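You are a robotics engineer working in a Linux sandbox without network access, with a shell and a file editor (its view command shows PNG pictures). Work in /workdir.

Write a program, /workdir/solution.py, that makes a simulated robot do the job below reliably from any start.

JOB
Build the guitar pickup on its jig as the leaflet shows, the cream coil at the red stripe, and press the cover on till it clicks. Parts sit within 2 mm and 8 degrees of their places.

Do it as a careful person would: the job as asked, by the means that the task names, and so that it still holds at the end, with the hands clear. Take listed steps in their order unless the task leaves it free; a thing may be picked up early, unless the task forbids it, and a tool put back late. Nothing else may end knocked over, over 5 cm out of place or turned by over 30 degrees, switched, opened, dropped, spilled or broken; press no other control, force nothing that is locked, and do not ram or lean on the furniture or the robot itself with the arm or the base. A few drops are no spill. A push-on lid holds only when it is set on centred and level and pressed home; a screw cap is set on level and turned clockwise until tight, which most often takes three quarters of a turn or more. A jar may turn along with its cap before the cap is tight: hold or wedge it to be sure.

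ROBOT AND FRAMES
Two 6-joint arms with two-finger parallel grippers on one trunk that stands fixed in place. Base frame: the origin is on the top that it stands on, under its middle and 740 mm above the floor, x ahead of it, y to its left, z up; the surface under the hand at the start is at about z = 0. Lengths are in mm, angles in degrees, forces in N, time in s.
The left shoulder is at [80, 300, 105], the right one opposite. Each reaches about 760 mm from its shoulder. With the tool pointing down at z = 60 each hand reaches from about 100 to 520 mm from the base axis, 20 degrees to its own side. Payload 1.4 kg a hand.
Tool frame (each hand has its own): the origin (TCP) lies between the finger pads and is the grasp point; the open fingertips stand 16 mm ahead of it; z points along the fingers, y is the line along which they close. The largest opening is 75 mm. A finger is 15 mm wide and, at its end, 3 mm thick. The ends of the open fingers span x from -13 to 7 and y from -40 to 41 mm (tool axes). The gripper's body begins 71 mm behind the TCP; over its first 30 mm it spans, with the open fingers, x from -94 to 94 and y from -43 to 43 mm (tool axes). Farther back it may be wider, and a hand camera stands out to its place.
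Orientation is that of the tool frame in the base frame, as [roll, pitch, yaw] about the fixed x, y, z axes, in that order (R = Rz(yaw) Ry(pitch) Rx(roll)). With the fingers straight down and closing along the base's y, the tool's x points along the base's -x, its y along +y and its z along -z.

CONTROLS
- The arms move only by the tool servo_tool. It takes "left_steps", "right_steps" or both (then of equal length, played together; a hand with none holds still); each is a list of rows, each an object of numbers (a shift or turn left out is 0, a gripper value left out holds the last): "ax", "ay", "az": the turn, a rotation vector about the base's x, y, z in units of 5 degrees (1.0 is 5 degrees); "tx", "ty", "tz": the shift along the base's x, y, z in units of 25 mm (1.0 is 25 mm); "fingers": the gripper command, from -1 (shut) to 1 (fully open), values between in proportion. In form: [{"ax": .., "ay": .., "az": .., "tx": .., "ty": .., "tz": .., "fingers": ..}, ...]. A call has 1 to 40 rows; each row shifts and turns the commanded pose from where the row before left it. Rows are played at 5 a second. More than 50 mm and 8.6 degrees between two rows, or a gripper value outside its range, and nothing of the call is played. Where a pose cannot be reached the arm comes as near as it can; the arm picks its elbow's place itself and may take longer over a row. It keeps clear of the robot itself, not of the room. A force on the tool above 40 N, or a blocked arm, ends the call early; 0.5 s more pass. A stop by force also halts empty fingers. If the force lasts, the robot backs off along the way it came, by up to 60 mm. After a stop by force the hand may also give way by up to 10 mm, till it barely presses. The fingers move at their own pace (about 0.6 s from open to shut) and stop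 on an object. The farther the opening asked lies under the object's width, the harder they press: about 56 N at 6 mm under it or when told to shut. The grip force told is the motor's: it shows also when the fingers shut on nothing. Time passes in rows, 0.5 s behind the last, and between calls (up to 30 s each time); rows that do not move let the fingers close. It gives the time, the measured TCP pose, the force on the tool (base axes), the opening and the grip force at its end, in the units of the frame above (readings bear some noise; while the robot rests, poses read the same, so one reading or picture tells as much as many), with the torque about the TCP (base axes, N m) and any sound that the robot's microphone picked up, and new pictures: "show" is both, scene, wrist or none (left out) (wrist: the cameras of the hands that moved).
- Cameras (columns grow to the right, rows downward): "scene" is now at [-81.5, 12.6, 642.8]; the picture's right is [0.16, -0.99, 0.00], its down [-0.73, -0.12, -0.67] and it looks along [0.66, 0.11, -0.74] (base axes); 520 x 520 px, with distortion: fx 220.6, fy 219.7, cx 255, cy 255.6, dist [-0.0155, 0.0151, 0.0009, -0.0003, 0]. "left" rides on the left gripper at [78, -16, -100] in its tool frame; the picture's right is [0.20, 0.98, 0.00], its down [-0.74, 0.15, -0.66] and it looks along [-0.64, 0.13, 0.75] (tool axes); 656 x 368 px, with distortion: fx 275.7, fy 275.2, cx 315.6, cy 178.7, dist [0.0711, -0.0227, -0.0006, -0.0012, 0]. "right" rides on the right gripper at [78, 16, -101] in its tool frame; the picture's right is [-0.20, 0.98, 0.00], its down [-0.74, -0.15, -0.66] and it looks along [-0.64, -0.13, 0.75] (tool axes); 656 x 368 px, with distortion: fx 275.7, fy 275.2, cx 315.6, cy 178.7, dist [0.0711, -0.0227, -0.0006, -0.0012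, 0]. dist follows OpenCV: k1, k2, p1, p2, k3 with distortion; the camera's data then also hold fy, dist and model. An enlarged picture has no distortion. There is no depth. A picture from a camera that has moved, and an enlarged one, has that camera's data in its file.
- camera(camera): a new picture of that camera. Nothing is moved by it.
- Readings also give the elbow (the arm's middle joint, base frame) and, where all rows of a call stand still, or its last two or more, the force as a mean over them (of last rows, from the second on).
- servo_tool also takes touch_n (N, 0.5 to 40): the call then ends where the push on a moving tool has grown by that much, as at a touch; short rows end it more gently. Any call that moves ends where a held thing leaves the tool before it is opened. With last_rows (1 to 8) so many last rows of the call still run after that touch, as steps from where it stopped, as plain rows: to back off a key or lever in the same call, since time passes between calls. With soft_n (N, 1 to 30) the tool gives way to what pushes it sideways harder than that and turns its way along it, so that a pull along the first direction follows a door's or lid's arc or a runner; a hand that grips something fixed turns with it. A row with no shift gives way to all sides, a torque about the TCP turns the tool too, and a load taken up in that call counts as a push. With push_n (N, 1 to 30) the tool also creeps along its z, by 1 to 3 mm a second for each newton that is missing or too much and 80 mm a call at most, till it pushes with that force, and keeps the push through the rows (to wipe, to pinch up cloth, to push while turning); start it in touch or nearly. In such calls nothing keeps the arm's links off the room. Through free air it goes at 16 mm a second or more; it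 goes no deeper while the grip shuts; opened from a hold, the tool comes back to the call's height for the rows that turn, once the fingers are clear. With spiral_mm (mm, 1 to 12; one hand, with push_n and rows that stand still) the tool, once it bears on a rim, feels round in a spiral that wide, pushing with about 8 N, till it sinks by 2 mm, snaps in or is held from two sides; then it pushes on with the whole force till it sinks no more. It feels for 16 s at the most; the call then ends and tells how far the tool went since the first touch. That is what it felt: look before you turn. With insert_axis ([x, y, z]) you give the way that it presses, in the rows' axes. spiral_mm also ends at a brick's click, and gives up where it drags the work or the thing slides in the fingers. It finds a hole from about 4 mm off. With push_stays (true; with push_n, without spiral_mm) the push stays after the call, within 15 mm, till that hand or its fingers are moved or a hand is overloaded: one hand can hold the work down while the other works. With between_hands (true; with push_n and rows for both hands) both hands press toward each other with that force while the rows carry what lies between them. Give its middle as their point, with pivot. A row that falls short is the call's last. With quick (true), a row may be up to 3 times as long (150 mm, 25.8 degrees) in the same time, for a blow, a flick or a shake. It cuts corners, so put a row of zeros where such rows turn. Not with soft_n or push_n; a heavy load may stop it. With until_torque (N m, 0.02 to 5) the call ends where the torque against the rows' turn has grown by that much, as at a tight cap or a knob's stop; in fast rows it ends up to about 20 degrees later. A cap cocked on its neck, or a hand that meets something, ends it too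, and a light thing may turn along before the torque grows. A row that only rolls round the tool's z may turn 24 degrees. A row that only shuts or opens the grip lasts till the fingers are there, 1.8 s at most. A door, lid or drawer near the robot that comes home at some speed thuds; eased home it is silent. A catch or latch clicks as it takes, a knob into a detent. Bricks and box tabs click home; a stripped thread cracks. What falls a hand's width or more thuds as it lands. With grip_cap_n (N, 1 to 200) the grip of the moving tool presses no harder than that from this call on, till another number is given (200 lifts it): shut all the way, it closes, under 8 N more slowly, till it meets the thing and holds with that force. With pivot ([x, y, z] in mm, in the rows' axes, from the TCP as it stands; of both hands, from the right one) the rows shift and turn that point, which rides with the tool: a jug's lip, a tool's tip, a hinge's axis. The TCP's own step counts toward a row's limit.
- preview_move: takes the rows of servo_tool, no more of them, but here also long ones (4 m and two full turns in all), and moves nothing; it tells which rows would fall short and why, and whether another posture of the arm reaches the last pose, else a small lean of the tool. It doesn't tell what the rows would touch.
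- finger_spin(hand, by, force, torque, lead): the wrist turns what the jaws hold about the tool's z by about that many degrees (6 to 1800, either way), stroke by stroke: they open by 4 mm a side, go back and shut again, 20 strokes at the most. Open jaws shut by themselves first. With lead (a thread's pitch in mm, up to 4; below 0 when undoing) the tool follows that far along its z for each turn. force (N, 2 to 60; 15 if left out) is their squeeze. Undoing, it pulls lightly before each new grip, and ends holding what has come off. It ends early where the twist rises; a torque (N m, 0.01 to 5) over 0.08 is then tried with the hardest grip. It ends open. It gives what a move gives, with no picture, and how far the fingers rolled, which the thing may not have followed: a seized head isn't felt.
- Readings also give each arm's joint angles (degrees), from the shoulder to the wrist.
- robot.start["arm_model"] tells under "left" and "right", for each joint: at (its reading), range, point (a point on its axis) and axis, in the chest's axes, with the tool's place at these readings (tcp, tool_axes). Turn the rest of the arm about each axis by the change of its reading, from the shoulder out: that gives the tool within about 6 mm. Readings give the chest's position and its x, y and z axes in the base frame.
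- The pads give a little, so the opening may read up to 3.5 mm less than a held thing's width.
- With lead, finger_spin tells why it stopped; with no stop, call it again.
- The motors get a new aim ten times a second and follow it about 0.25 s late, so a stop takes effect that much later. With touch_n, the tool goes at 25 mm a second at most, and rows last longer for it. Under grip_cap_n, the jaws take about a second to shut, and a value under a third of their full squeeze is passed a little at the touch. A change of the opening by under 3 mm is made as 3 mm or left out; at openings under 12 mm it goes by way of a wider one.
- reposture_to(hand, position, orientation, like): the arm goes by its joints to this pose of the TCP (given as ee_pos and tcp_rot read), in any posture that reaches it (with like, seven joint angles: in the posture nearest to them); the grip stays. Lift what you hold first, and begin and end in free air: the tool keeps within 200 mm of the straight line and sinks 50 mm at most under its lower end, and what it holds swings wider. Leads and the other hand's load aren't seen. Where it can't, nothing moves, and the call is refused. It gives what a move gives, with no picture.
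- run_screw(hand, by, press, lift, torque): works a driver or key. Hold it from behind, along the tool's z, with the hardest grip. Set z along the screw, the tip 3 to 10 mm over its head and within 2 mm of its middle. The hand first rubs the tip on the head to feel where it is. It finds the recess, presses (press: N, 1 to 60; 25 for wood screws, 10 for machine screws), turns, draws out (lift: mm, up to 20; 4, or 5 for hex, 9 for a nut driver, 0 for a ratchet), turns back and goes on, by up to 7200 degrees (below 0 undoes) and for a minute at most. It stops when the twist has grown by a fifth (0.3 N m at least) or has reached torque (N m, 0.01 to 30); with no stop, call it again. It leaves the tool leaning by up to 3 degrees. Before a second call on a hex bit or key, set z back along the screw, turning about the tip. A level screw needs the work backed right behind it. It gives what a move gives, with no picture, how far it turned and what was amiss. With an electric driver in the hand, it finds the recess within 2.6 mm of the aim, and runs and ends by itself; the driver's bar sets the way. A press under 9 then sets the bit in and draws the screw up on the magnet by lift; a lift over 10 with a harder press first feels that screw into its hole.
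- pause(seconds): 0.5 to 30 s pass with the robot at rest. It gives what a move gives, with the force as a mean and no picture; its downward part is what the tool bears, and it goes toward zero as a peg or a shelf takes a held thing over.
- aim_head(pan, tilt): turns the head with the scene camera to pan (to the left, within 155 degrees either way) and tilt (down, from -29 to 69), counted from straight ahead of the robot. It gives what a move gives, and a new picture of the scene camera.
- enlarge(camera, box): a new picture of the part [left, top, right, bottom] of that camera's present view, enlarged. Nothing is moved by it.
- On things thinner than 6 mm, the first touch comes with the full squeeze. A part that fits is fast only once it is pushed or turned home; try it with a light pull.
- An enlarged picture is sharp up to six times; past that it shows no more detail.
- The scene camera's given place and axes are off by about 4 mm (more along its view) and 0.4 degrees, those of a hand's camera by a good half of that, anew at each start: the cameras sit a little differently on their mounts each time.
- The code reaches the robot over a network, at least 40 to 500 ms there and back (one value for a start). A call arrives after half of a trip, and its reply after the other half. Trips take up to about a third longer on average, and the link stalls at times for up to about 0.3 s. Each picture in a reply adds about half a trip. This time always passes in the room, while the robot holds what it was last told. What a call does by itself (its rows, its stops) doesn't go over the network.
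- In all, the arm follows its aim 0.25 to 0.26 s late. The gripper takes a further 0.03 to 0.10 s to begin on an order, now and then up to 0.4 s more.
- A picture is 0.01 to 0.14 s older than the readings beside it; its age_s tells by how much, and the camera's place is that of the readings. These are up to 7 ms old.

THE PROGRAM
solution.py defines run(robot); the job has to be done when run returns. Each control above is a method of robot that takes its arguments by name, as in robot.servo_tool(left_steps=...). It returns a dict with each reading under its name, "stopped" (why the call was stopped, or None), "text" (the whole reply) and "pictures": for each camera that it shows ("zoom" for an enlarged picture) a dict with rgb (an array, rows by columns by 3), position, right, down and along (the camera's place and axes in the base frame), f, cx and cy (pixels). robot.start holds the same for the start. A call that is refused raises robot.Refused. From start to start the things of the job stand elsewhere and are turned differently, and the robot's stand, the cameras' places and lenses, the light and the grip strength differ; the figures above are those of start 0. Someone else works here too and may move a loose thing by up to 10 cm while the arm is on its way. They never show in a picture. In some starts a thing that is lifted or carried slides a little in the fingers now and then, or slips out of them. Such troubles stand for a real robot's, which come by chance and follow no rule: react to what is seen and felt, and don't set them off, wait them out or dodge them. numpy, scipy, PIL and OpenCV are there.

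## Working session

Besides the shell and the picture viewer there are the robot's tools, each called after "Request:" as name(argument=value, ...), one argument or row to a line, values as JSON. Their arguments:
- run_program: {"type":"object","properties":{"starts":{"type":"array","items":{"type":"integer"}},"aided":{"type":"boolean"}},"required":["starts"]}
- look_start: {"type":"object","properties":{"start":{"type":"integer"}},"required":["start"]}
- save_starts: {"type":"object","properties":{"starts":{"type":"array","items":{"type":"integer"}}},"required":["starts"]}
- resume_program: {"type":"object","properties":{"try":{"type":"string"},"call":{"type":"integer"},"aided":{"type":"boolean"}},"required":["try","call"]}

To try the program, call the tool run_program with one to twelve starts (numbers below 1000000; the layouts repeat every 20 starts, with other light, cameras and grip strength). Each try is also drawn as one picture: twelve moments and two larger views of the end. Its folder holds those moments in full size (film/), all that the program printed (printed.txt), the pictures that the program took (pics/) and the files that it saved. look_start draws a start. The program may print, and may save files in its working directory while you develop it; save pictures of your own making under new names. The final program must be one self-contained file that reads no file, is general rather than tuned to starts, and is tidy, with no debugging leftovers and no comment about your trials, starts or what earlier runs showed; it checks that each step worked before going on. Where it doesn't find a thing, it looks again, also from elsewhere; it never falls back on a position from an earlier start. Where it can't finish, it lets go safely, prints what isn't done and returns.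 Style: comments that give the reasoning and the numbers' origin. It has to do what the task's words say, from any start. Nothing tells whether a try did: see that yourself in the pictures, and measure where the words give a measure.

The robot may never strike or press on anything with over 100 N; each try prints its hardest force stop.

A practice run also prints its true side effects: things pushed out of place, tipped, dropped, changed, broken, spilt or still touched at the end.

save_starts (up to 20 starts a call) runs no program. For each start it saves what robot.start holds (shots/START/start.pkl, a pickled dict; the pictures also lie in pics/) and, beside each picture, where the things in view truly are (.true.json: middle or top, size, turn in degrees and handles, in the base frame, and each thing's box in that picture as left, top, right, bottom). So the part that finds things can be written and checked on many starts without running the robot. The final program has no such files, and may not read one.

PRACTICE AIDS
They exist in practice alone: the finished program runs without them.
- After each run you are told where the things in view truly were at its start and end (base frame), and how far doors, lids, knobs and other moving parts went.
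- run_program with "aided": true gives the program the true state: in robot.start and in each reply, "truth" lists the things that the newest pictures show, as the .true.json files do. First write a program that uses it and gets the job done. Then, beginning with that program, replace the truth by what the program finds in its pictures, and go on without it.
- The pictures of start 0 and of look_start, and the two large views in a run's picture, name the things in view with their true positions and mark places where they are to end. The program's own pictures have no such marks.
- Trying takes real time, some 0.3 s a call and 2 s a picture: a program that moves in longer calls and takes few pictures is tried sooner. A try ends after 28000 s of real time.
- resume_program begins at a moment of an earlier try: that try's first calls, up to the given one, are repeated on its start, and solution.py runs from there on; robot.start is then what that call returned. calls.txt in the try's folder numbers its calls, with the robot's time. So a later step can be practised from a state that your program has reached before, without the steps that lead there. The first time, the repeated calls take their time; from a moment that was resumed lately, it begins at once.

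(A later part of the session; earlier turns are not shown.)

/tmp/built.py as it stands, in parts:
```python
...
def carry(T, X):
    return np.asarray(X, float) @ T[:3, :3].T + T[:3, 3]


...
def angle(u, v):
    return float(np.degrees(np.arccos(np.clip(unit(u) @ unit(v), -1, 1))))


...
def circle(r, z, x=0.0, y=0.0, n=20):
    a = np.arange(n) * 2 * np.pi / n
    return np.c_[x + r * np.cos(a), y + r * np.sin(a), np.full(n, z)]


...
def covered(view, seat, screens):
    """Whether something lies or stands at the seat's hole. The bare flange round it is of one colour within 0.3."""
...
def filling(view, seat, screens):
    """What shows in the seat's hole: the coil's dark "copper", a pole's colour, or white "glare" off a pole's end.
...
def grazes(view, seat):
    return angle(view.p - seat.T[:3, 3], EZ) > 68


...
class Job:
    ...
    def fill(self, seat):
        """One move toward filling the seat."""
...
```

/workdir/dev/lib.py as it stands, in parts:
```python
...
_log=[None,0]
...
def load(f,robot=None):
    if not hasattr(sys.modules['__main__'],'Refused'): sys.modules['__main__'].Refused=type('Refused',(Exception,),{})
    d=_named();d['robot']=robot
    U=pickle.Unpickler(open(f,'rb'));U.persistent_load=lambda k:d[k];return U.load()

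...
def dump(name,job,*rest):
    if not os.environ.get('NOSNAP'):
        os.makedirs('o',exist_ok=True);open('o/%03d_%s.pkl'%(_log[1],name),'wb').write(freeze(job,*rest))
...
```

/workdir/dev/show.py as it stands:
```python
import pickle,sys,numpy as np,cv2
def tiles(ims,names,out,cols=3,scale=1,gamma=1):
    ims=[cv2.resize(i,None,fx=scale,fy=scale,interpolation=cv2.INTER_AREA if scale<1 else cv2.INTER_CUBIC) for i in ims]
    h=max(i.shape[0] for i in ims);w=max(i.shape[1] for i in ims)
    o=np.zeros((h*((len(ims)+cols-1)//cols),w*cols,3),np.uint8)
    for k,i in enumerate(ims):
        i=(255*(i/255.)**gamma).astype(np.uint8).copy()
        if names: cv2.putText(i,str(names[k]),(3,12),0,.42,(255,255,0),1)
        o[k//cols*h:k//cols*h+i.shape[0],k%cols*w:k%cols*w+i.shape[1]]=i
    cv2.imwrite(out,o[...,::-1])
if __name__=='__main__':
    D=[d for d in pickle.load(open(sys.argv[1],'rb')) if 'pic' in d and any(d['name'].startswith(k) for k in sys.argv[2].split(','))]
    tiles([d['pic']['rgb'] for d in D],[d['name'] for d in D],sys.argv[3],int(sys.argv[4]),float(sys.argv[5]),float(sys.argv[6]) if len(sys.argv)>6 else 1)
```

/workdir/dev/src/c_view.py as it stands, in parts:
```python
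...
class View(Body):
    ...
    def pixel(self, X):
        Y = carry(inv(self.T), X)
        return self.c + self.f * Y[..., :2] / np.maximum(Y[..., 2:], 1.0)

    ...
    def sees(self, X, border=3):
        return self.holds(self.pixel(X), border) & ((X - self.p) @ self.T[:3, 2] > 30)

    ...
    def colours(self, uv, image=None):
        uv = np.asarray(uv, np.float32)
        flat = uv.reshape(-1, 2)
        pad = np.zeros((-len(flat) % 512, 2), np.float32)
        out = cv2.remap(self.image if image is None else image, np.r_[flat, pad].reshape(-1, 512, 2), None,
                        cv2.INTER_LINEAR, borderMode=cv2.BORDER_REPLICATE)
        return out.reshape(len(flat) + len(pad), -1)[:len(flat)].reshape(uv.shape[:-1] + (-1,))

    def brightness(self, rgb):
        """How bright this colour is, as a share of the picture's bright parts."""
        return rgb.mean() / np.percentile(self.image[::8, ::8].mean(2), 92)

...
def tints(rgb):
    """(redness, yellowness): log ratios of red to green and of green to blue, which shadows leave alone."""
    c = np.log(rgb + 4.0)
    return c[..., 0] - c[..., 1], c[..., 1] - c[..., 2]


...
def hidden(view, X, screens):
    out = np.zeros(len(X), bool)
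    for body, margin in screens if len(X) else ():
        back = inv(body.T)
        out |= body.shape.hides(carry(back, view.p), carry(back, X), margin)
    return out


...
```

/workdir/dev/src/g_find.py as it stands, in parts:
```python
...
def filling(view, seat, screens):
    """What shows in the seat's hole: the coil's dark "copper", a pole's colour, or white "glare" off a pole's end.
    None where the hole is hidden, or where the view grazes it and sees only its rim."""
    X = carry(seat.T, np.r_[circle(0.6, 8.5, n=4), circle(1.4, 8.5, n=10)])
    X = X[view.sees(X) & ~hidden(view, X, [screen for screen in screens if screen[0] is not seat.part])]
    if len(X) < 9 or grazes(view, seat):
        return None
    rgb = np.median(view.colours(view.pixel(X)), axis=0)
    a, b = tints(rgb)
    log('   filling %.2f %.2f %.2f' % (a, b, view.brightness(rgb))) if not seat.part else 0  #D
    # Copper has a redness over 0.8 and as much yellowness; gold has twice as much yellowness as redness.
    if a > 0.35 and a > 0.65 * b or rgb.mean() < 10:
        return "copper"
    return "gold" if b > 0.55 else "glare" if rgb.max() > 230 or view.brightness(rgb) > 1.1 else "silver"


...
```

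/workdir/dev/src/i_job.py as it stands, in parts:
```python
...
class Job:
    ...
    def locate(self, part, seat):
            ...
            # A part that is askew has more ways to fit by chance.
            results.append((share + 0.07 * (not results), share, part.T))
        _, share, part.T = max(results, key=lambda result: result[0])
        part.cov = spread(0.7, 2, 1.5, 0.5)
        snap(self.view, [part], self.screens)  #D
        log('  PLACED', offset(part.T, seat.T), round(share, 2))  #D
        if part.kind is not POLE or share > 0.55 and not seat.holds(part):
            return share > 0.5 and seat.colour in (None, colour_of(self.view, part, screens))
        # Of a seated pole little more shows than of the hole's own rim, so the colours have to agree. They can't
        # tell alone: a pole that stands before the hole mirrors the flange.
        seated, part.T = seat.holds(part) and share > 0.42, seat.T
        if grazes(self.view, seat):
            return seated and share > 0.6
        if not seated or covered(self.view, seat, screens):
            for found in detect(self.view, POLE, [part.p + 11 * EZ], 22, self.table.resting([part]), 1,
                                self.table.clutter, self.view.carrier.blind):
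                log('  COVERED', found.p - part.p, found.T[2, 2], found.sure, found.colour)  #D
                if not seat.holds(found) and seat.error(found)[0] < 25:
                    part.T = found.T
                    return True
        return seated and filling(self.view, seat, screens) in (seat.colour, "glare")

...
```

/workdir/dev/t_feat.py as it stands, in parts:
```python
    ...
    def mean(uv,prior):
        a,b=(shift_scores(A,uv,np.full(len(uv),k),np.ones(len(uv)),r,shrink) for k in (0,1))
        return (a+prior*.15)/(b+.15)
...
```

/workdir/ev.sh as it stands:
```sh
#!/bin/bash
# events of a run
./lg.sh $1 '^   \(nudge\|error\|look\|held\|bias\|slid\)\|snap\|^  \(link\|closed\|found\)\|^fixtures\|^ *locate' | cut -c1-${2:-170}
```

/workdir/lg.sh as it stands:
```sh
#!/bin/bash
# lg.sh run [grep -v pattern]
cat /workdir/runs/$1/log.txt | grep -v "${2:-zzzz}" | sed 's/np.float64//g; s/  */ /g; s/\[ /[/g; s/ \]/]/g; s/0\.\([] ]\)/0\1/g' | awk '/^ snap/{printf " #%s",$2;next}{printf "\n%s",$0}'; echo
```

```bash
cd /workdir; ./ev.sh 037_start41 150 | grep -av "^grip\|revised\|HEARD" | sed -n 1,90p
```

```text
mount left [-1.36 -0.22 -2.56 -0.11 -0.16 0.09] [(0.56), (0.6)]
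mount right [0.94 -1.29 4.28 -0.13 0.06 0.17] [(0.59), (0.55)]
MAP ba 0.66 mag0.79 spw0.66 spw0.65 bob0.72 boc0.65 co 0.46 pog0.77 pog0.77 pog0.75 pos0.68 pog0.66 pos0.63 pog0.62 pog0.58 pos0.58 pos0.53 pos0.50
== 0 baseplate try 0 call 15 t 13.3 cpu 30
 PLACED [-0.05 0.26 0.03 -0.02 -0.07 0.28] 0.78
== 1 magnet try 0 call 41 t 99.1 cpu 33
 PLACED [0.01 0.32 -0.1 0.32 0.09 -0.24] 0.82
== 2 spacer try 0 call 74 t 151.4 cpu 36
 PLACED [0.07 0.08 -0.01 0.04 0.04 -0.05] 0.93
== 3 spacer try 0 call 97 t 192.7 cpu 39
 PLACED [-0.14 -0.12 -0.01 0.19 0.03 -0] 0.91
== 4 cream coil try 0 call 125 t 242.0 cpu 41
 PLACED [-0.15 0.07 0.24 0.05 -0.12 0.27] 0.93
== 5 black coil try 0 call 154 t 294.3 cpu 44
 PLACED [-0.21 0.06 0.03 0.01 -0.13 0.05] 0.93
== 6 silver pole try 0 call 186 t 351.2 cpu 48
 PLACED [-0.01 -0.01 -0.18 0.04 -0.04 0] 0.72
 filling 0.39 0.34 0.55
TROUBLE the part is not to be seen in its place call 219 
== 6 silver pole try 1 call 219 t 412.9 cpu 54
MAP co 0.46 pog0.77 pog0.76 pog0.74 pog0.67 pog0.61 pos0.61 pos0.58 pog0.58 pos0.53 pos0.49
 PLACED [-0.11 0.07 0.42 -0.23 -0.37 -0] 0.6
 filling 0.10 0.18 0.70
== 7 silver pole try 0 call 234 t 457.2 cpu 75
EMPTY AGAIN 6
 PLACED [0.01 -0.02 -0.09 0.06 0.01 0] 0.59
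 filling 0.42 0.40 0.57
TROUBLE the part is not to be seen in its place call 262 
== 6 silver pole try 2 call 262 t 513.8 cpu 79
MAP co 0.46 pog0.78 pog0.75 pog0.75 pog0.67 pog0.62 pog0.59 pos0.58 pos0.54 pos0.48
 PLACED [-0.02 0.01 -0.16 -0.05 -0.08 -0] 0.46
 filling 0.42 0.40 0.71
 PLACED [-0.12 -0.07 0.21 0.23 -0.38 0] 0.59
 filling 0.41 0.41 0.73
 PLACED [-0.12 -0.06 0.32 0.21 -0.4 0] 0.59
 filling 1.42 1.15 0.17
 PLACED [-0.13 -0.05 0.43 0.15 -0.43 0] 0.55
 filling 1.40 1.15 0.16
 PLACED [-0.13 -0.03 0.54 0.11 -0.43 0] 0.49
 filling 1.32 1.17 0.17
 PLACED [-0 -0 -0.04 0 -0.01 0] 0.4
== 6 silver pole try 3 call 277 t 558.3 cpu 102
NOT IN
NOT IN
NOT IN
NOT IN
TROUBLE the part does not go in call 344 
== 6 silver pole try 4 call 344 t 665.2 cpu 108
ASIDE [220 -20 9.3] [0 0 1.]
MAP co 0.68 pog0.77 pog0.75 pog0.73 pog0.67 pos0.61 pog0.61 pog0.58 pos0.54 pos0.48
 PLACED [0.01 0 0.06 -0.01 0.02 -0] 0.44
 filling 0.12 0.20 0.70
== 7 silver pole try 1 call 366 t 714.0 cpu 120
NOT IN
NOT IN
NOT IN
NOT IN
TROUBLE the part does not go in call 448 
== 7 silver pole try 2 call 448 t 856.5 cpu 128
ASIDE [220 -20 9.3] [0 0 1.]
MAP co 0.68 pog0.77 pog0.75 pog0.75 pos0.68 pog0.67 pog0.62 pog0.58 pos0.54 pos0.47
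EMPTY AGAIN 6
 PLACED [-0.07 -0.02 1.34 0.08 -0.22 0] 0.24
 PLACED [-0.13 -0.06 0.31 0.19 -0.41 0.01] 0.56
 filling 0.41 0.40 0.70
 PLACED [-0.12 -0.07 0.4 0.22 -0.4 0.01] 0.55
 filling 1.35 1.25 0.20
 PLACED [0.01 -0 0.07 0.01 0.02 -0] 0.43
 filling 1.32 1.16 0.19
 PLACED [-0.13 -0.03 0.66 0.1 -0.42 0.01] 0.46
 filling 1.32 1.20 0.18
 PLACED [0.01 0 0.08 -0.01 0.02 -0] 0.38
== 6 silver pole try 5 call 470 t 901.9 cpu 140
NOT IN
NOT IN
NOT IN
NOT IN
TROUBLE the part does not go in call 553 
== 6 silver pole try 6 call 553 t 1035.2 cpu 149
ASIDE [220 -20 9.3] [0 0 1.]
MAP co 0.68 pog0.76 pog0.75 pog0.75 pos0.69 pog0.68 pog0.61 pog0.58 pos0.54 pos0.50
 PLACED [-0.03 -0.02 -0.2 0.04 -0.11 0] 0.64
 filling 0.11 0.17 0.74
== 7 silver pole try 3 call 579 t 1086.5 cpu 159
 SLID
NOT IN
NOT IN
NOT IN
NOT IN
```

```bash
cd /workdir; cat /tmp/t4.py; ls runs/037_start41 | head -30; ls runs/03*/placed*.pkl runs/03*/astray*.pkl 2>/dev/null | cut -d/ -f2 | uniq -c | tr '\n' ' '
```

```text
import sys; sys.path.insert(0,'/workdir/dev')
import os;os.environ['NOSNAP']='1'
from lib import *
import lib
from multiprocessing import Pool
def one(f):
    lib._log[0]=open('/dev/null','w')
    d=load(f);job,arm,seat=d[0],d[1],d[-1]
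    if seat.kind is not POLE: return
    if len(d)==4: part=d[2]
    else: part=Thing(POLE,seat.T);part.colour=seat.colour
    n=len(job.table.seated());job.recount();t=time.time()
    ok=job.locate(part,seat)
    return f[5:-4],job.table.seats.index(seat),n-len(job.table.seated()),ok,bool(seat.holds(part)),(part.p-seat.T[:3,3]).round(1).tolist(),round(float(part.T[2,2]),2),round(angle(job.view.p-seat.T[:3,3],EZ)),round(time.time()-t,1)
if __name__=='__main__':
    with Pool(2) as P: R=[r for r in P.map(one,sorted(glob.glob('runs/03[3-5]*/o/*placed.pkl')+glob.glob('runs/03[3-5]*/o/*astray.pkl'))) if r]
    print(len(R))
    for r in R:
        if r[2] or not(r[3] and r[4]): print(*r)
bands.txt
calls.txt
film
film.png
log.txt
o
pics
printed.txt
s0_0.pkl
s1_0.pkl
s2_0.pkl
s3_0.pkl
s4_0.pkl
s5_0.pkl
s6_0.pkl
s6_1.pkl
s6_2.pkl
s6_3.pkl
s6_4.pkl
s6_5.pkl
s6_6.pkl
s6_7.pkl
s6_8.pkl
s7_0.pkl
s7_1.pkl
s7_2.pkl
s7_3.pkl
s7_4.pkl
s7_5.pkl
solution.py
```

```bash
cd /workdir; for s in 46 30 36 20 51; do echo "--- $s"; ./ev.sh 037_start$s 150 | grep -a -B3 -A3 "TROUBLE\|SLID\|EMPTY\|COVERED\|SEARCH" | grep -av "^MAP\|filling\|^--" | head -40; done
```

```text
--- 46
NOT IN
NOT IN
NOT IN
TROUBLE the part does not go in call 282 
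== 7 silver pole try 2 call 282 t 477.7 cpu 55
ASIDE [220 -120 9.3] [0 0 1.]
 SLID
FIXTURE MOVED [0.12 -1.44 0 -0 -0 -0.93]
 PLACED [-0.12 -0.05 0.33 0.17 -0.38 0] 0.61
LENIENT 1.6
NOT IN
ASTRAY [76.71 12.06 139.31 35.09 154.69 -89.31] [0.74 -0.31 -0.59 0.52 5.74 -0.48] 2.7797907334475553
TROUBLE the arm has not followed call 435 
== 9 silver pole try 1 call 435 t 711.1 cpu 87
FOLDED [5, 5, -1, -2]
ASIDE [220 -120 2.68] [0 1. 0]
 revised True [2.23 -0.79 0.01 0 -0 -2.6] [('silver', (0.58), np.float32(0.15))]
== 11 silver pole try 1 call 521 t 861.3 cpu 117
grip pole [222.53 -119.22 2.38] [0 1. -0] True right cost 4.8 4.76 11.76 tool [0.09 1. 0 0.64 -0.06 -0.77]
 SLID
 PLACED [0.06 0 -0.08 -0.01 0.21 -0] 0.74
== 12 gold pole try 0 call 555 t 930.8 cpu 127
== 14 gold pole try 0 call 608 t 1013.7 cpu 136
grip pole [323. -424.5 9.] [0 0 1.] True right cost 0.6 4.76 11.76 tool [0.97 0.26 0 -0.04 0.14 -0.99]
 revised True [0.06 -0.03 0 0.01 -0.02 -0.1] [('gold', (0.61), np.float32(1.33))]
 SLID
 PLACED [-0 0.02 0.01 -0.09 -0 -0] 0.79
== 15 gold pole try 0 call 637 t 1061.0 cpu 142
== 17 gold pole try 3 call 721 t 1229.0 cpu 183
grip pole [229.45 -181.16 2.38] [0 1. -0] True right cost 4.8 4.76 11.76 tool [-0.06 1. 0 0.64 0.04 -0.77]
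FOLDED [-7, 30]
 SLID
 PLACED [-0.01 -0.04 -0.11 0.14 -0.04 0] 0.66
== 18 cover try 0 call 755 t 1296.4 cpu 191
grip cover [335.35 -315.98 21.8] [-0 -0 1.] True right cost 0.0 39.0 46.0 tool [-0.97 0.26 -0 0 -0 -1.]
TROUBLE the part is no longer there call 760 
== 18 cover try 1 call 760 t 1306.4 cpu 192
== 18 cover try 2 call 773 t 1314.9 cpu 199
--- 30
== 8 silver pole try 0 call 300 t 397.8 cpu 53
grip pole [215.23 -362.71 9.] [-0 -0 1.] True right cost 1.4 4.76 11.76 tool [0.97 0.26 -0 -0 -0 -1.]
 revised True [0.05 0.15 0 -0 0 -0.07] [('gold', (0.84), np.float32(1.23)), ('silver', (0.53), np.float32(0.12))]
 SLID
 PLACED [-0.01 0.02 0.14 -0.1 0.01 -0] 0.59
== 9 silver pole try 0 call 324 t 440.0 cpu 59
AGAIN
AGAIN
AGAIN
TROUBLE the fingers do not come down round the part call 432 
== 11 silver pole try 2 call 432 t 595.3 cpu 73
FIXTURE MOVED [1.84 0.64 0 -0 -0 0.66]
--- 36
== 10 silver pole try 3 call 349 t 593.3 cpu 97
grip pole [169.77 -69.42 2.38] [0 1. 0] True right cost 4.8 4.76 11.76 tool [-0.75 0.67 -0 0.43 0.48 -0.77]
ASTRAY [73.31 -40.69 156.51 16.04 106.23 16.4] [0.2 -5.44 -0.27 0.24 0.15 0] 6.098544435139374
TROUBLE the arm has not followed call 354 
== 10 silver pole try 4 call 354 t 613.0 cpu 105
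FIXTURE MOVED [0.83 0.47 0 -0 -0 -0.33]
 revised True [0.13 -0.47 -0 -0.01 0.01 -1.14] [('silver', (0.48), np.float32(0.12))]
== 10 silver pole try 6 call 370 t 646.6 cpu 120
grip pole [170.05 -69.76 2.38] [-0 1. 0] True right cost 4.8 4.76 11.76 tool [-0.71 0.7 -0 0.45 0.46 -0.77]
TROUBLE the hand does not come over the part call 433 
== 10 silver pole try 7 call 433 t 759.3 cpu 131
== 10 silver pole try 8 call 447 t 770.3 cpu 137
 revised True [0.04 -0.39 -0 -0.01 0.01 2.07] [('silver', (0.56), np.float32(0.11))]
== 10 silver pole try 9 call 450 t 793.3 cpu 146
grip pole [169.9 -69.66 2.4] [-0 1. -0] True left cost 4.8 4.76 11.76 tool [0.75 -0.66 0 -0.42 -0.48 -0.77]
 SLID
 PLACED [0.05 0.05 -0.24 -0.17 0.18 -0] 0.73
== 11 silver pole try 0 call 483 t 859.2 cpu 156
 revised True [1.01 -0.77 -0 -0 0 -0.25] [('silver', (0.52), np.float32(0.11))]
== 11 silver pole try 1 call 487 t 874.6 cpu 159
grip pole [305.95 -165.63 2.38] [-0 1. -0] False right cost 0.0 4.76 11.76 tool [-1. -0.01 0 -0 0 -1.]
TROUBLE the hand does not come over the part call 497 
== 11 silver pole try 2 call 497 t 899.0 cpu 161
ASTRAY [-74.89 -6.43 101.5 79.14 89.77 -1.19] [0.08 -5.06 0.42 -0.32 -0.62 1.71] 52.553375613071694
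TROUBLE the arm has not followed call 499 
== 11 silver pole try 3 call 499 t 907.4 cpu 161
== 11 silver pole try 4 call 512 t 911.6 cpu 166
--- 20
--- 51
 revised True [-0.53 -0.25 0.01 -0 0 -0.22] [('silver', (0.53), np.float32(0.06))]
== 9 silver pole try 1 call 298 t 458.1 cpu 56
grip pole [288.86 -335.1 2.39] [-0 1. -0] True right cost 4.2 4.76 11.76 tool [1. -0.08 0 0.04 0.57 -0.82]
 SLID
 SLID
 PLACED [0.04 -0.07 -0.06 0.21 0.14 0] 0.78
== 10 silver pole try 0 call 331 t 521.2 cpu 64
grip pole [367.8 -333.61 9.01] [0 -0 1.] True right cost 0.0 4.76 11.76 tool [0.97 0.26 0 0 -0 -1.]
 revised True [0.05 -1.16 -0.01 0.01 0.02 -0] [('silver', (0.67), np.float32(0.1))]
 PLACED [0.07 -0.04 10.55 0.06 0.12 -0] 0.52
 COVERED [-3.06 -2.7 16.99] 0.9999997803724092 0.5077372904374297 silver
== 10 silver pole try 1 call 357 t 566.8 cpu 69
grip pole [292.57 -43.51 60] [0 -0 1.] True right cost 0.0 4.76 11.76 tool [-0.71 0.71 -0 0 -0 -1.]
 revised True [-0.11 0.1 0.01 -0.04 -0.03 -0.02] [('silver', (0.47), np.float32(0.1))]
 revised True [-0.89 -0.56 0 -0 -0 -2.07] [('gold', (0.59), np.float32(1.21))]
== 16 gold pole try 3 call 640 t 1077.1 cpu 220
grip pole [231.08 -80.72 2.38] [0 1. -0] True right cost 4.8 4.76 11.76 tool [0.04 1. 0 0.64 -0.02 -0.77]
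 SLID
 PLACED [0.04 0.08 0.23 -0.26 0.15 -0] 0.66
== 17 gold pole try 0 call 681 t 1148.7 cpu 232
```

```bash
cd /workdir; cat > /tmp/t6.py <<'E'
import sys; sys.path.insert(0,'/workdir/dev')
import os;os.environ['NOSNAP']='1'
from lib import *
import lib
from multiprocessing import Pool
def one(f):
    lib._log[0]=open('/dev/null','w')
    try: d=load(f)
    except Exception as e: return []
    job,arm,cur=d[0],d[1],d[-1]
    if cur.kind is not POLE: return []
    view,out=job.view,[]
    for k,seat in enumerate(job.table.seats):
        if seat.kind is not POLE or not seat.parent.part: continue
        X = carry(seat.T, np.r_[circle(0.6, 8.5, n=4), circle(1.4, 8.5, n=10)])
        X = X[view.sees(X) & ~hidden(view, X, [s for s in job.screens if s[0] is not seat.part])]
        if len(X)<9 or grazes(view,seat): continue
        rgb=np.median(view.colours(view.pixel(X)),axis=0);a,b=tints(rgb)
        state='full' if seat.part else 'cur' if seat is cur else 'empty'
        out.append((f[5:-4],k,state,seat.colour,float(a),float(b),float(view.brightness(rgb)),float(rgb.mean()),float(angle(view.p-seat.T[:3,3],EZ))))
    return out
if __name__=='__main__':
    with Pool(2) as P: R=sum(P.map(one,sorted(glob.glob('runs/03[3-7]*/o/*placed.pkl')+glob.glob('runs/03[3-7]*/o/*astray.pkl'))),[])
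    pickle.dump(R,open('/tmp/fill.pkl','wb'));print(len(R))
E
timeout 300 python3 /tmp/t6.py; cat > /tmp/p6.py <<'E'
import pickle,numpy as np,cv2
R=pickle.load(open('/tmp/fill.pkl','rb'))
im=np.full((560,1500,3),255,np.uint8)
col={('full','silver'):(200,0,0),('full','gold'):(0,160,0),('cur','silver'):(255,180,0),('cur','gold'):(0,220,220),('empty','silver'):(0,0,255),('empty','gold'):(200,0,200)}
for f,k,st,c,a,b,v,m,an in R:
    cv2.circle(im,(int(50+a*330),int(520-b*250)),2,col[st,c],-1)
    cv2.circle(im,(int(800+a*330),int(520-v*330)),2,col[st,c],-1)
for x in np.arange(0,2.1,.2):
    for o in (50,800): cv2.putText(im,'%.1f'%x,(int(o+x*330)-10,550),0,.4,(0,0,0))
    cv2.putText(im,'%.1f'%x,(5,int(520-x*250)),0,.4,(0,0,0));cv2.putText(im,'%.1f'%x,(750,int(520-x*330)),0,.4,(0,0,0))
cv2.imwrite('/tmp/a.png',im)
E
python3 /tmp/p6.py
```

```text
4028
```

View /tmp/a.png

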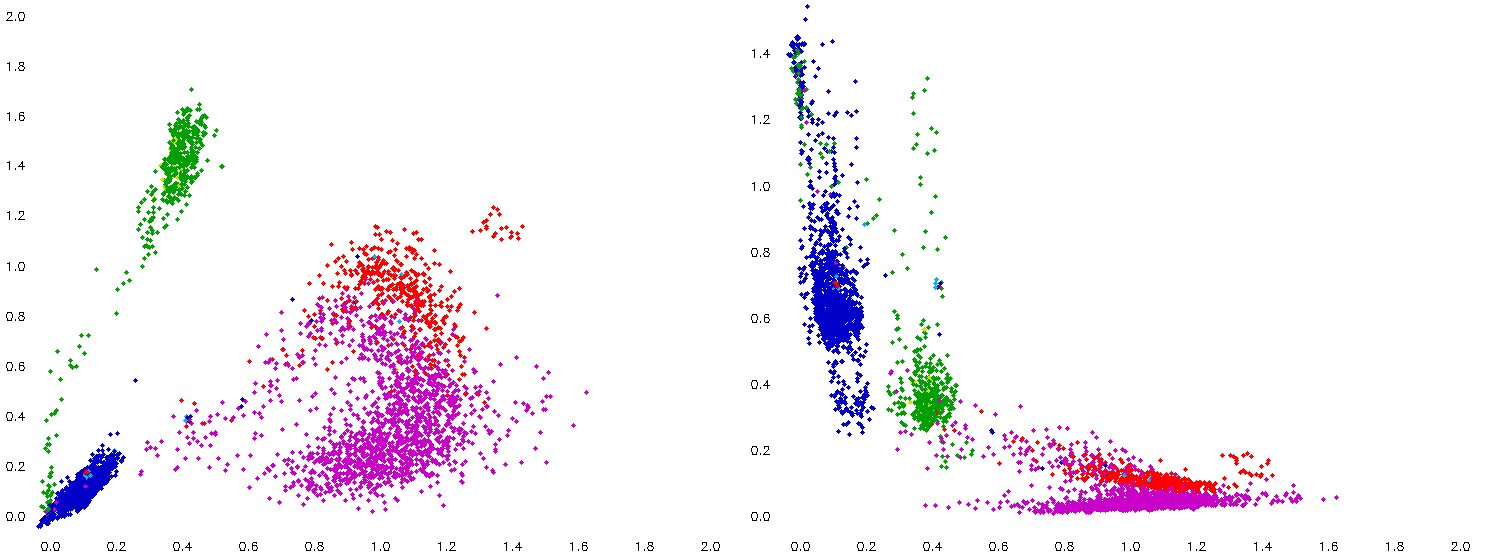

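```bash
cd /workdir; cat > /tmp/e.py <<'E'
import sys; sys.path.insert(0,'/workdir/dev'); from ed import *
sub('g_find','''    # Copper has a redness over 0.8 and as much yellowness; gold has twice as much yellowness as redness.
    if a > 0.35 and a > 0.65 * b or rgb.mean() < 10:
''','''    # Copper has a redness over 0.3 and at most as much yellowness; gold has three times as much. Silver that
    # mirrors something red is as red, but over 0.5 in brightness, which the shade in a hole keeps under 0.37.
    if a > 0.27 and a > 0.65 * b and view.brightness(rgb) < 0.42 or rgb.mean() < 10:
''')
E
python3 /tmp/e.py
cat > /tmp/t7.py <<'E'
import sys; sys.path.insert(0,'/workdir/dev')
import os;os.environ['NOSNAP']='1'
from lib import *
import lib
from multiprocessing import Pool
def one(f):
    lib._log[0]=open('/dev/null','w')
    try: d=load(f)
    except Exception as e: return []
    job,arm,cur=d[0],d[1],d[-1]
    if cur.kind is not POLE: return []
    view,out=job.view,[]
    for k,seat in enumerate(job.table.seats):
        if seat.kind is not POLE or not seat.parent.part: continue
        state='full' if seat.part else 'cur' if seat is cur else 'empty'
        out.append((f[5:-4],k,state,seat.colour,filling(view,seat,job.screens),bool(covered(view,seat,job.screens))))
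    return out
if __name__=='__main__':
    with Pool(2) as P: R=sum(P.map(one,sorted(glob.glob('runs/03[3-7]*/o/*placed.pkl')+glob.glob('runs/03[3-7]*/o/*astray.pkl'))),[])
    import collections
    for k,v in sorted(collections.Counter(r[2:] for r in R).items(),key=str): print(k,v)
    for r in R:
        if r[2]=='empty' and r[4] not in (None,'copper') or r[2]=='full' and r[4]=='copper': print(*r)
E
timeout 300 python3 /tmp/t7.py
```

```text
('cur', 'gold', 'copper', False) 2
('cur', 'gold', 'gold', False) 15
('cur', 'gold', None, False) 146
('cur', 'gold', None, True) 12
('cur', 'silver', 'copper', False) 3
('cur', 'silver', 'silver', False) 8
('cur', 'silver', None, False) 168
('cur', 'silver', None, True) 2
('empty', 'gold', 'copper', False) 1512
('empty', 'gold', 'copper', True) 19
('empty', 'gold', 'glare', False) 3
('empty', 'gold', 'silver', False) 8
('empty', 'gold', None, False) 37
('empty', 'gold', None, True) 1
('empty', 'silver', 'copper', False) 460
('empty', 'silver', 'silver', False) 4
('empty', 'silver', None, False) 8
('full', 'gold', 'glare', False) 48
('full', 'gold', 'gold', False) 404
('full', 'gold', 'gold', True) 20
('full', 'gold', None, False) 5
('full', 'gold', None, True) 18
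('full', 'silver', 'copper', False) 5
('full', 'silver', 'copper', True) 1
('full', 'silver', 'glare', False) 167
('full', 'silver', 'glare', True) 1
('full', 'silver', 'gold', True) 1
('full', 'silver', 'silver', False) 1342
('full', 'silver', 'silver', True) 5
('full', 'silver', None, False) 65
('full', 'silver', None, True) 10
034_start2/o/148_placed 12 empty gold silver False
034_start2/o/148_placed 13 empty gold silver False
035_start11/o/210_placed 11 full silver copper False
035_start11/o/238_placed 11 full silver copper True
035_start11/o/290_placed 11 full silver copper False
035_start11/o/294_astray 11 full silver copper False
035_start11/o/327_placed 11 full silver copper False
035_start11/o/331_astray 11 full silver copper False
035_start15/o/165_placed 17 empty gold silver False
037_start30/o/198_placed 17 empty gold silver False
037_start36/o/199_placed 12 empty gold silver False
037_start36/o/199_placed 13 empty gold silver False
037_start36/o/199_placed 14 empty gold glare False
037_start36/o/199_placed 15 empty gold glare False
037_start36/o/199_placed 16 empty gold glare False
037_start36/o/199_placed 17 empty gold silver False
037_start41/o/118_astray 6 empty silver silver False
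037_start41/o/152_astray 7 empty silver silver False
037_start41/o/227_astray 7 empty silver silver False
037_start41/o/292_astray 7 empty silver silver False
037_start46/o/235_placed 17 empty gold silver False
```

```bash
cd /workdir; cat > /tmp/e.py <<'E'
import sys; sys.path.insert(0,'/workdir/dev'); from ed import *
sub('i_job','''        # Of a seated pole little more shows than of the hole's own rim, so the colours have to agree. They can't
        # tell alone: a pole that stands before the hole mirrors the flange.
''','''        # Of a seated pole little more shows than of the hole's own rim, so the colours have to agree. They tell
        # alone only where the flange is bare: a pole that stands before the hole has the same colour.
''')
sub('i_job','''        if not seated or covered(self.view, seat, screens):
''','''        bare, shown = not covered(self.view, seat, screens), filling(self.view, seat, screens)
        if not (seated and bare):
''')
sub('i_job','''        return seated and filling(self.view, seat, screens) in (seat.colour, "glare")''','''        return shown == seat.colour and (seated or bare) or shown == "glare" and seated''')
E
python3 /tmp/e.py; awk '/== 11 silver pole try 1 /,/== 11 silver pole try 3 /' runs/037_start36/log.txt | grep -av "snap\|bias " | cut -c1-170 | head -40; echo; awk '/== 10 silver pole try 6 /,/== 10 silver pole try 7 /' runs/037_start36/log.txt | grep -av "snap\|bias \|look" | cut -c1-150 | head -50
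```

```text
== 11 silver pole try 1 call 487 t 874.6 cpu 159
grip pole [ 305.95 -165.63    2.38] [-0.  1. -0.] False right cost 0.0 4.76 11.76 tool [-1.   -0.01  0.   -0.    0.   -1.  ]
   error [-27.08 -25.46  -6.7    1.83   2.51] h 95.4 miss 41.31
   nudge [ 1.47 12.23  3.78 -1.87  4.13 -1.38] got [ 0.01 13.14  0.42  1.61 -0.86 -1.51]
   error [ 1.57 -8.57 -3.15 -4.66  1.29] h 30.6 miss 9.70
   nudge [ 1.5   0.    2.95 -3.27  4.81  0.38] got [ 0.25 -0.01 -0.29  0.   -0.05  0.28]
   error [  1.   -10.81  -3.27  -4.56   1.3 ] h 31.8 miss 12.08
   error [ -0.11 -12.17  -3.29  -4.39   1.17] h 32.2 miss 13.53
   nudge [ 1.12  0.    3.45 -3.19  4.82  0.  ] got [ 0.19  0.02  0.73 -0.27  0.25  0.05]
   error [  2.77 -10.34  -2.99  -4.38   1.03] h 29.2 miss 11.91
   nudge [ 0.    0.    2.69 -2.85  3.05 -0.7 ] got [ 0.04  0.04  0.05 -0.09 -1.05 -0.56]
   error [  4.4  -13.32  -3.93  -4.9    0.44] h 28.5 miss 15.59
   nudge [ 0.    0.    2.65 -2.79  4.16  0.  ] got [-0.07 -0.02  0.22  0.05  0.2  -0.09]
   error [  5.08 -11.59  -3.67  -4.92   0.43] h 27.8 miss 14.06
   error [  5.01 -11.55  -3.75  -4.99   0.55] h 28.1 miss 13.99
TROUBLE the hand does not come over the part call 497 
== 11 silver pole try 2 call 497 t 899.0 cpu 161
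ASTRAY [-74.89  -6.43 101.5   79.14  89.77  -1.19] [ 0.08 -5.06  0.42 -0.32 -0.62  1.71] 52.553375613071694
TROUBLE the arm has not followed call 499 
== 11 silver pole try 3 call 499 t 907.4 cpu 161

== 10 silver pole try 6 call 370 t 646.6 cpu 120
grip pole [170.05 -69.76   2.38] [-0.  1.  0.] True right cost 4.8 4.76 11.76 tool [-0.71  0.7  -0.    0.45  0.46 -0.77]
   error [ -6.88 -32.45  -5.21   0.84  -1.69] h 107.2 miss 36.87
   nudge [ 0.   20.61  0.   -0.34  0.97  0.  ] got [ 0.1  17.46  0.08  0.6   1.2   0.25]
   error [-0.2  -0.15 -0.    0.   -0.84] h 33.1 miss 0.49
   nudge [ 0.    8.37  0.   -3.71  0.    0.  ] got [-0.03  6.42  0.06 -3.01  0.07 -0.06]
   error [-0.63 -0.21 -0.06  0.11 -0.81] h 14.1 miss 0.84
   error [-1.79  0.15  0.29  0.52 -0.57] h 14.3 miss 2.02
   nudge [ 0.    1.78  0.   -0.64 -0.56  0.  ] got [ 0.14  0.33  0.03 -0.06  0.02  0.23]
   error [-1.01  0.31  0.24  0.42 -0.53] h 12.9 miss 1.20
   nudge [ 0.    1.47  0.   -0.65 -0.33  0.  ] got [-0.2  -0.71  0.   -0.09 -0.05 -0.03]
   error [-2.16 -0.85 -0.01  0.47 -0.37] h 15.9 miss 2.58
   nudge [ 0.    2.11  0.   -0.51 -0.57  0.  ] got [ 0.09 -0.57  0.09 -0.33 -0.05 -0.04]
   error [-2.16 -2.71 -0.36  0.56 -0.52] h 18.3 miss 3.86
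   error [-2.61 -3.03 -0.31  0.56 -0.48] h 18.4 miss 4.45
   nudge [ 0.    0.    0.    0.98 -0.51  0.  ] got [-0.03 -0.03 -0.04  0.39 -0.36  0.05]
   error [-1.29 -2.29 -0.23  0.2  -0.63] h 17.8 miss 2.94
   nudge [ 0.    2.6   0.   -0.48 -0.17  0.  ] got [-0.    0.32  0.04 -1.12  0.05 -0.03]
   error [-2.53 -5.66 -0.79  0.43 -0.62] h 18.8 miss 6.89
   nudge [ 0.    0.    0.    1.59 -0.23  0.  ] got [ 0.12 -0.08  0.01  0.78 -0.16  0.1 ]
   error [-0.65 -3.26 -0.43  0.13 -0.76] h 17.2 miss 3.71
   error [-0.72 -3.32 -0.46  0.05 -0.92] h 17.1 miss 3.80
   nudge [ 0.    2.28  0.   -0.15  0.    0.  ] got [-0.05 -0.1   0.06 -0.9   0.07  0.03]
   error [-2.08 -6.35 -1.02  0.27 -0.81] h 19.3 miss 7.44
   nudge [0.   0.   0.   1.71 0.   0.  ] got [ 0.22 -0.23 -0.    0.9  -0.01  0.01]
   error [-0.24 -3.81 -0.55  0.11 -1.03] h 18.1 miss 4.27
   nudge [ 0.    2.6   0.   -0.24  0.29  0.  ] got [-0.21  0.69 -0.   -0.88  0.69 -0.07]
   error [-3.77 -4.62 -0.64  0.75 -0.45] h 17.7 miss 6.63
   error [-4.01 -4.89 -0.67  0.73 -0.37] h 17.6 miss 7.03
   nudge [ 0.    0.    0.    1.58 -0.76  0.  ] got [-0.17 -0.25 -0.05  1.25 -0.78 -0.07]
   error [-1.28 -1.58 -0.21 -0.03 -0.72] h 15.7 miss 2.29
   nudge [ 0.    2.05  0.   -0.41 -0.23  0.  ] got [ 0.24 -0.25  0.05 -1.1  -0.19  0.12]
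   error [-1.03 -6.6  -1.05  0.01 -0.98] h 18.9 miss 7.43
   nudge [0.   0.   0.   1.66 0.31 0.  ] got [ 0.12 -0.   -0.01  1.03  0.65  0.05]
   error [-1.2  -2.21 -0.24  0.27 -0.67] h 16.9 miss 2.82
   error [-1.98 -1.85 -0.28  0.3  -0.52] h 16.7 miss 3.02
   nudge [ 0.    2.23  0.   -0.35 -0.42  0.  ] got [-0.06  0.49 -0.02 -1.17 -0.43 -0.03]
   error [-2.12 -5.99 -0.97  0.18 -0.75] h 17.3 miss 7.07
   nudge [0.   0.   0.   1.62 0.   0.  ] got [ 0.14 -0.36 -0.01  1.46  0.22  0.08]
   error [-0.66 -1.21 -0.16  0.06 -0.7 ] h 15.6 miss 1.57
   nudge [ 0.    2.16  0.   -0.62  0.    0.  ] got [ 0.01  0.57  0.01 -2.7   0.01 -0.03]
   error [ -3.46 -10.28  -1.61   0.54  -0.72] h 19.6 miss 12.05
   error [ -2.92 -10.02  -1.52   0.43  -0.8 ] h 18.9 miss 11.60
   nudge [0.   0.   0.   2.69 0.   0.  ] got [-0.11 -0.26 -0.04  2.03 -0.06  0.02]
   error [-1.07 -2.97 -0.41  0.02 -0.71] h 15.5 miss 3.52
   nudge [0.   1.79 0.   0.   0.   0.  ] got [ 0.25 -0.04  0.11 -1.11  0.22  0.06]
   error [-1.77 -6.78 -1.04  0.36 -0.77] h 17.6 miss 7.79
   nudge [0.   0.   0.   1.79 0.   0.  ] got [-0.1  -0.21 -0.04  1.33 -0.1  -0.02]
   error [-0.57 -2.28 -0.32  0.07 -0.74] h 15.6 miss 2.64
   error [-0.75 -2.53 -0.42  0.07 -0.81] h 15.5 miss 2.96
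```

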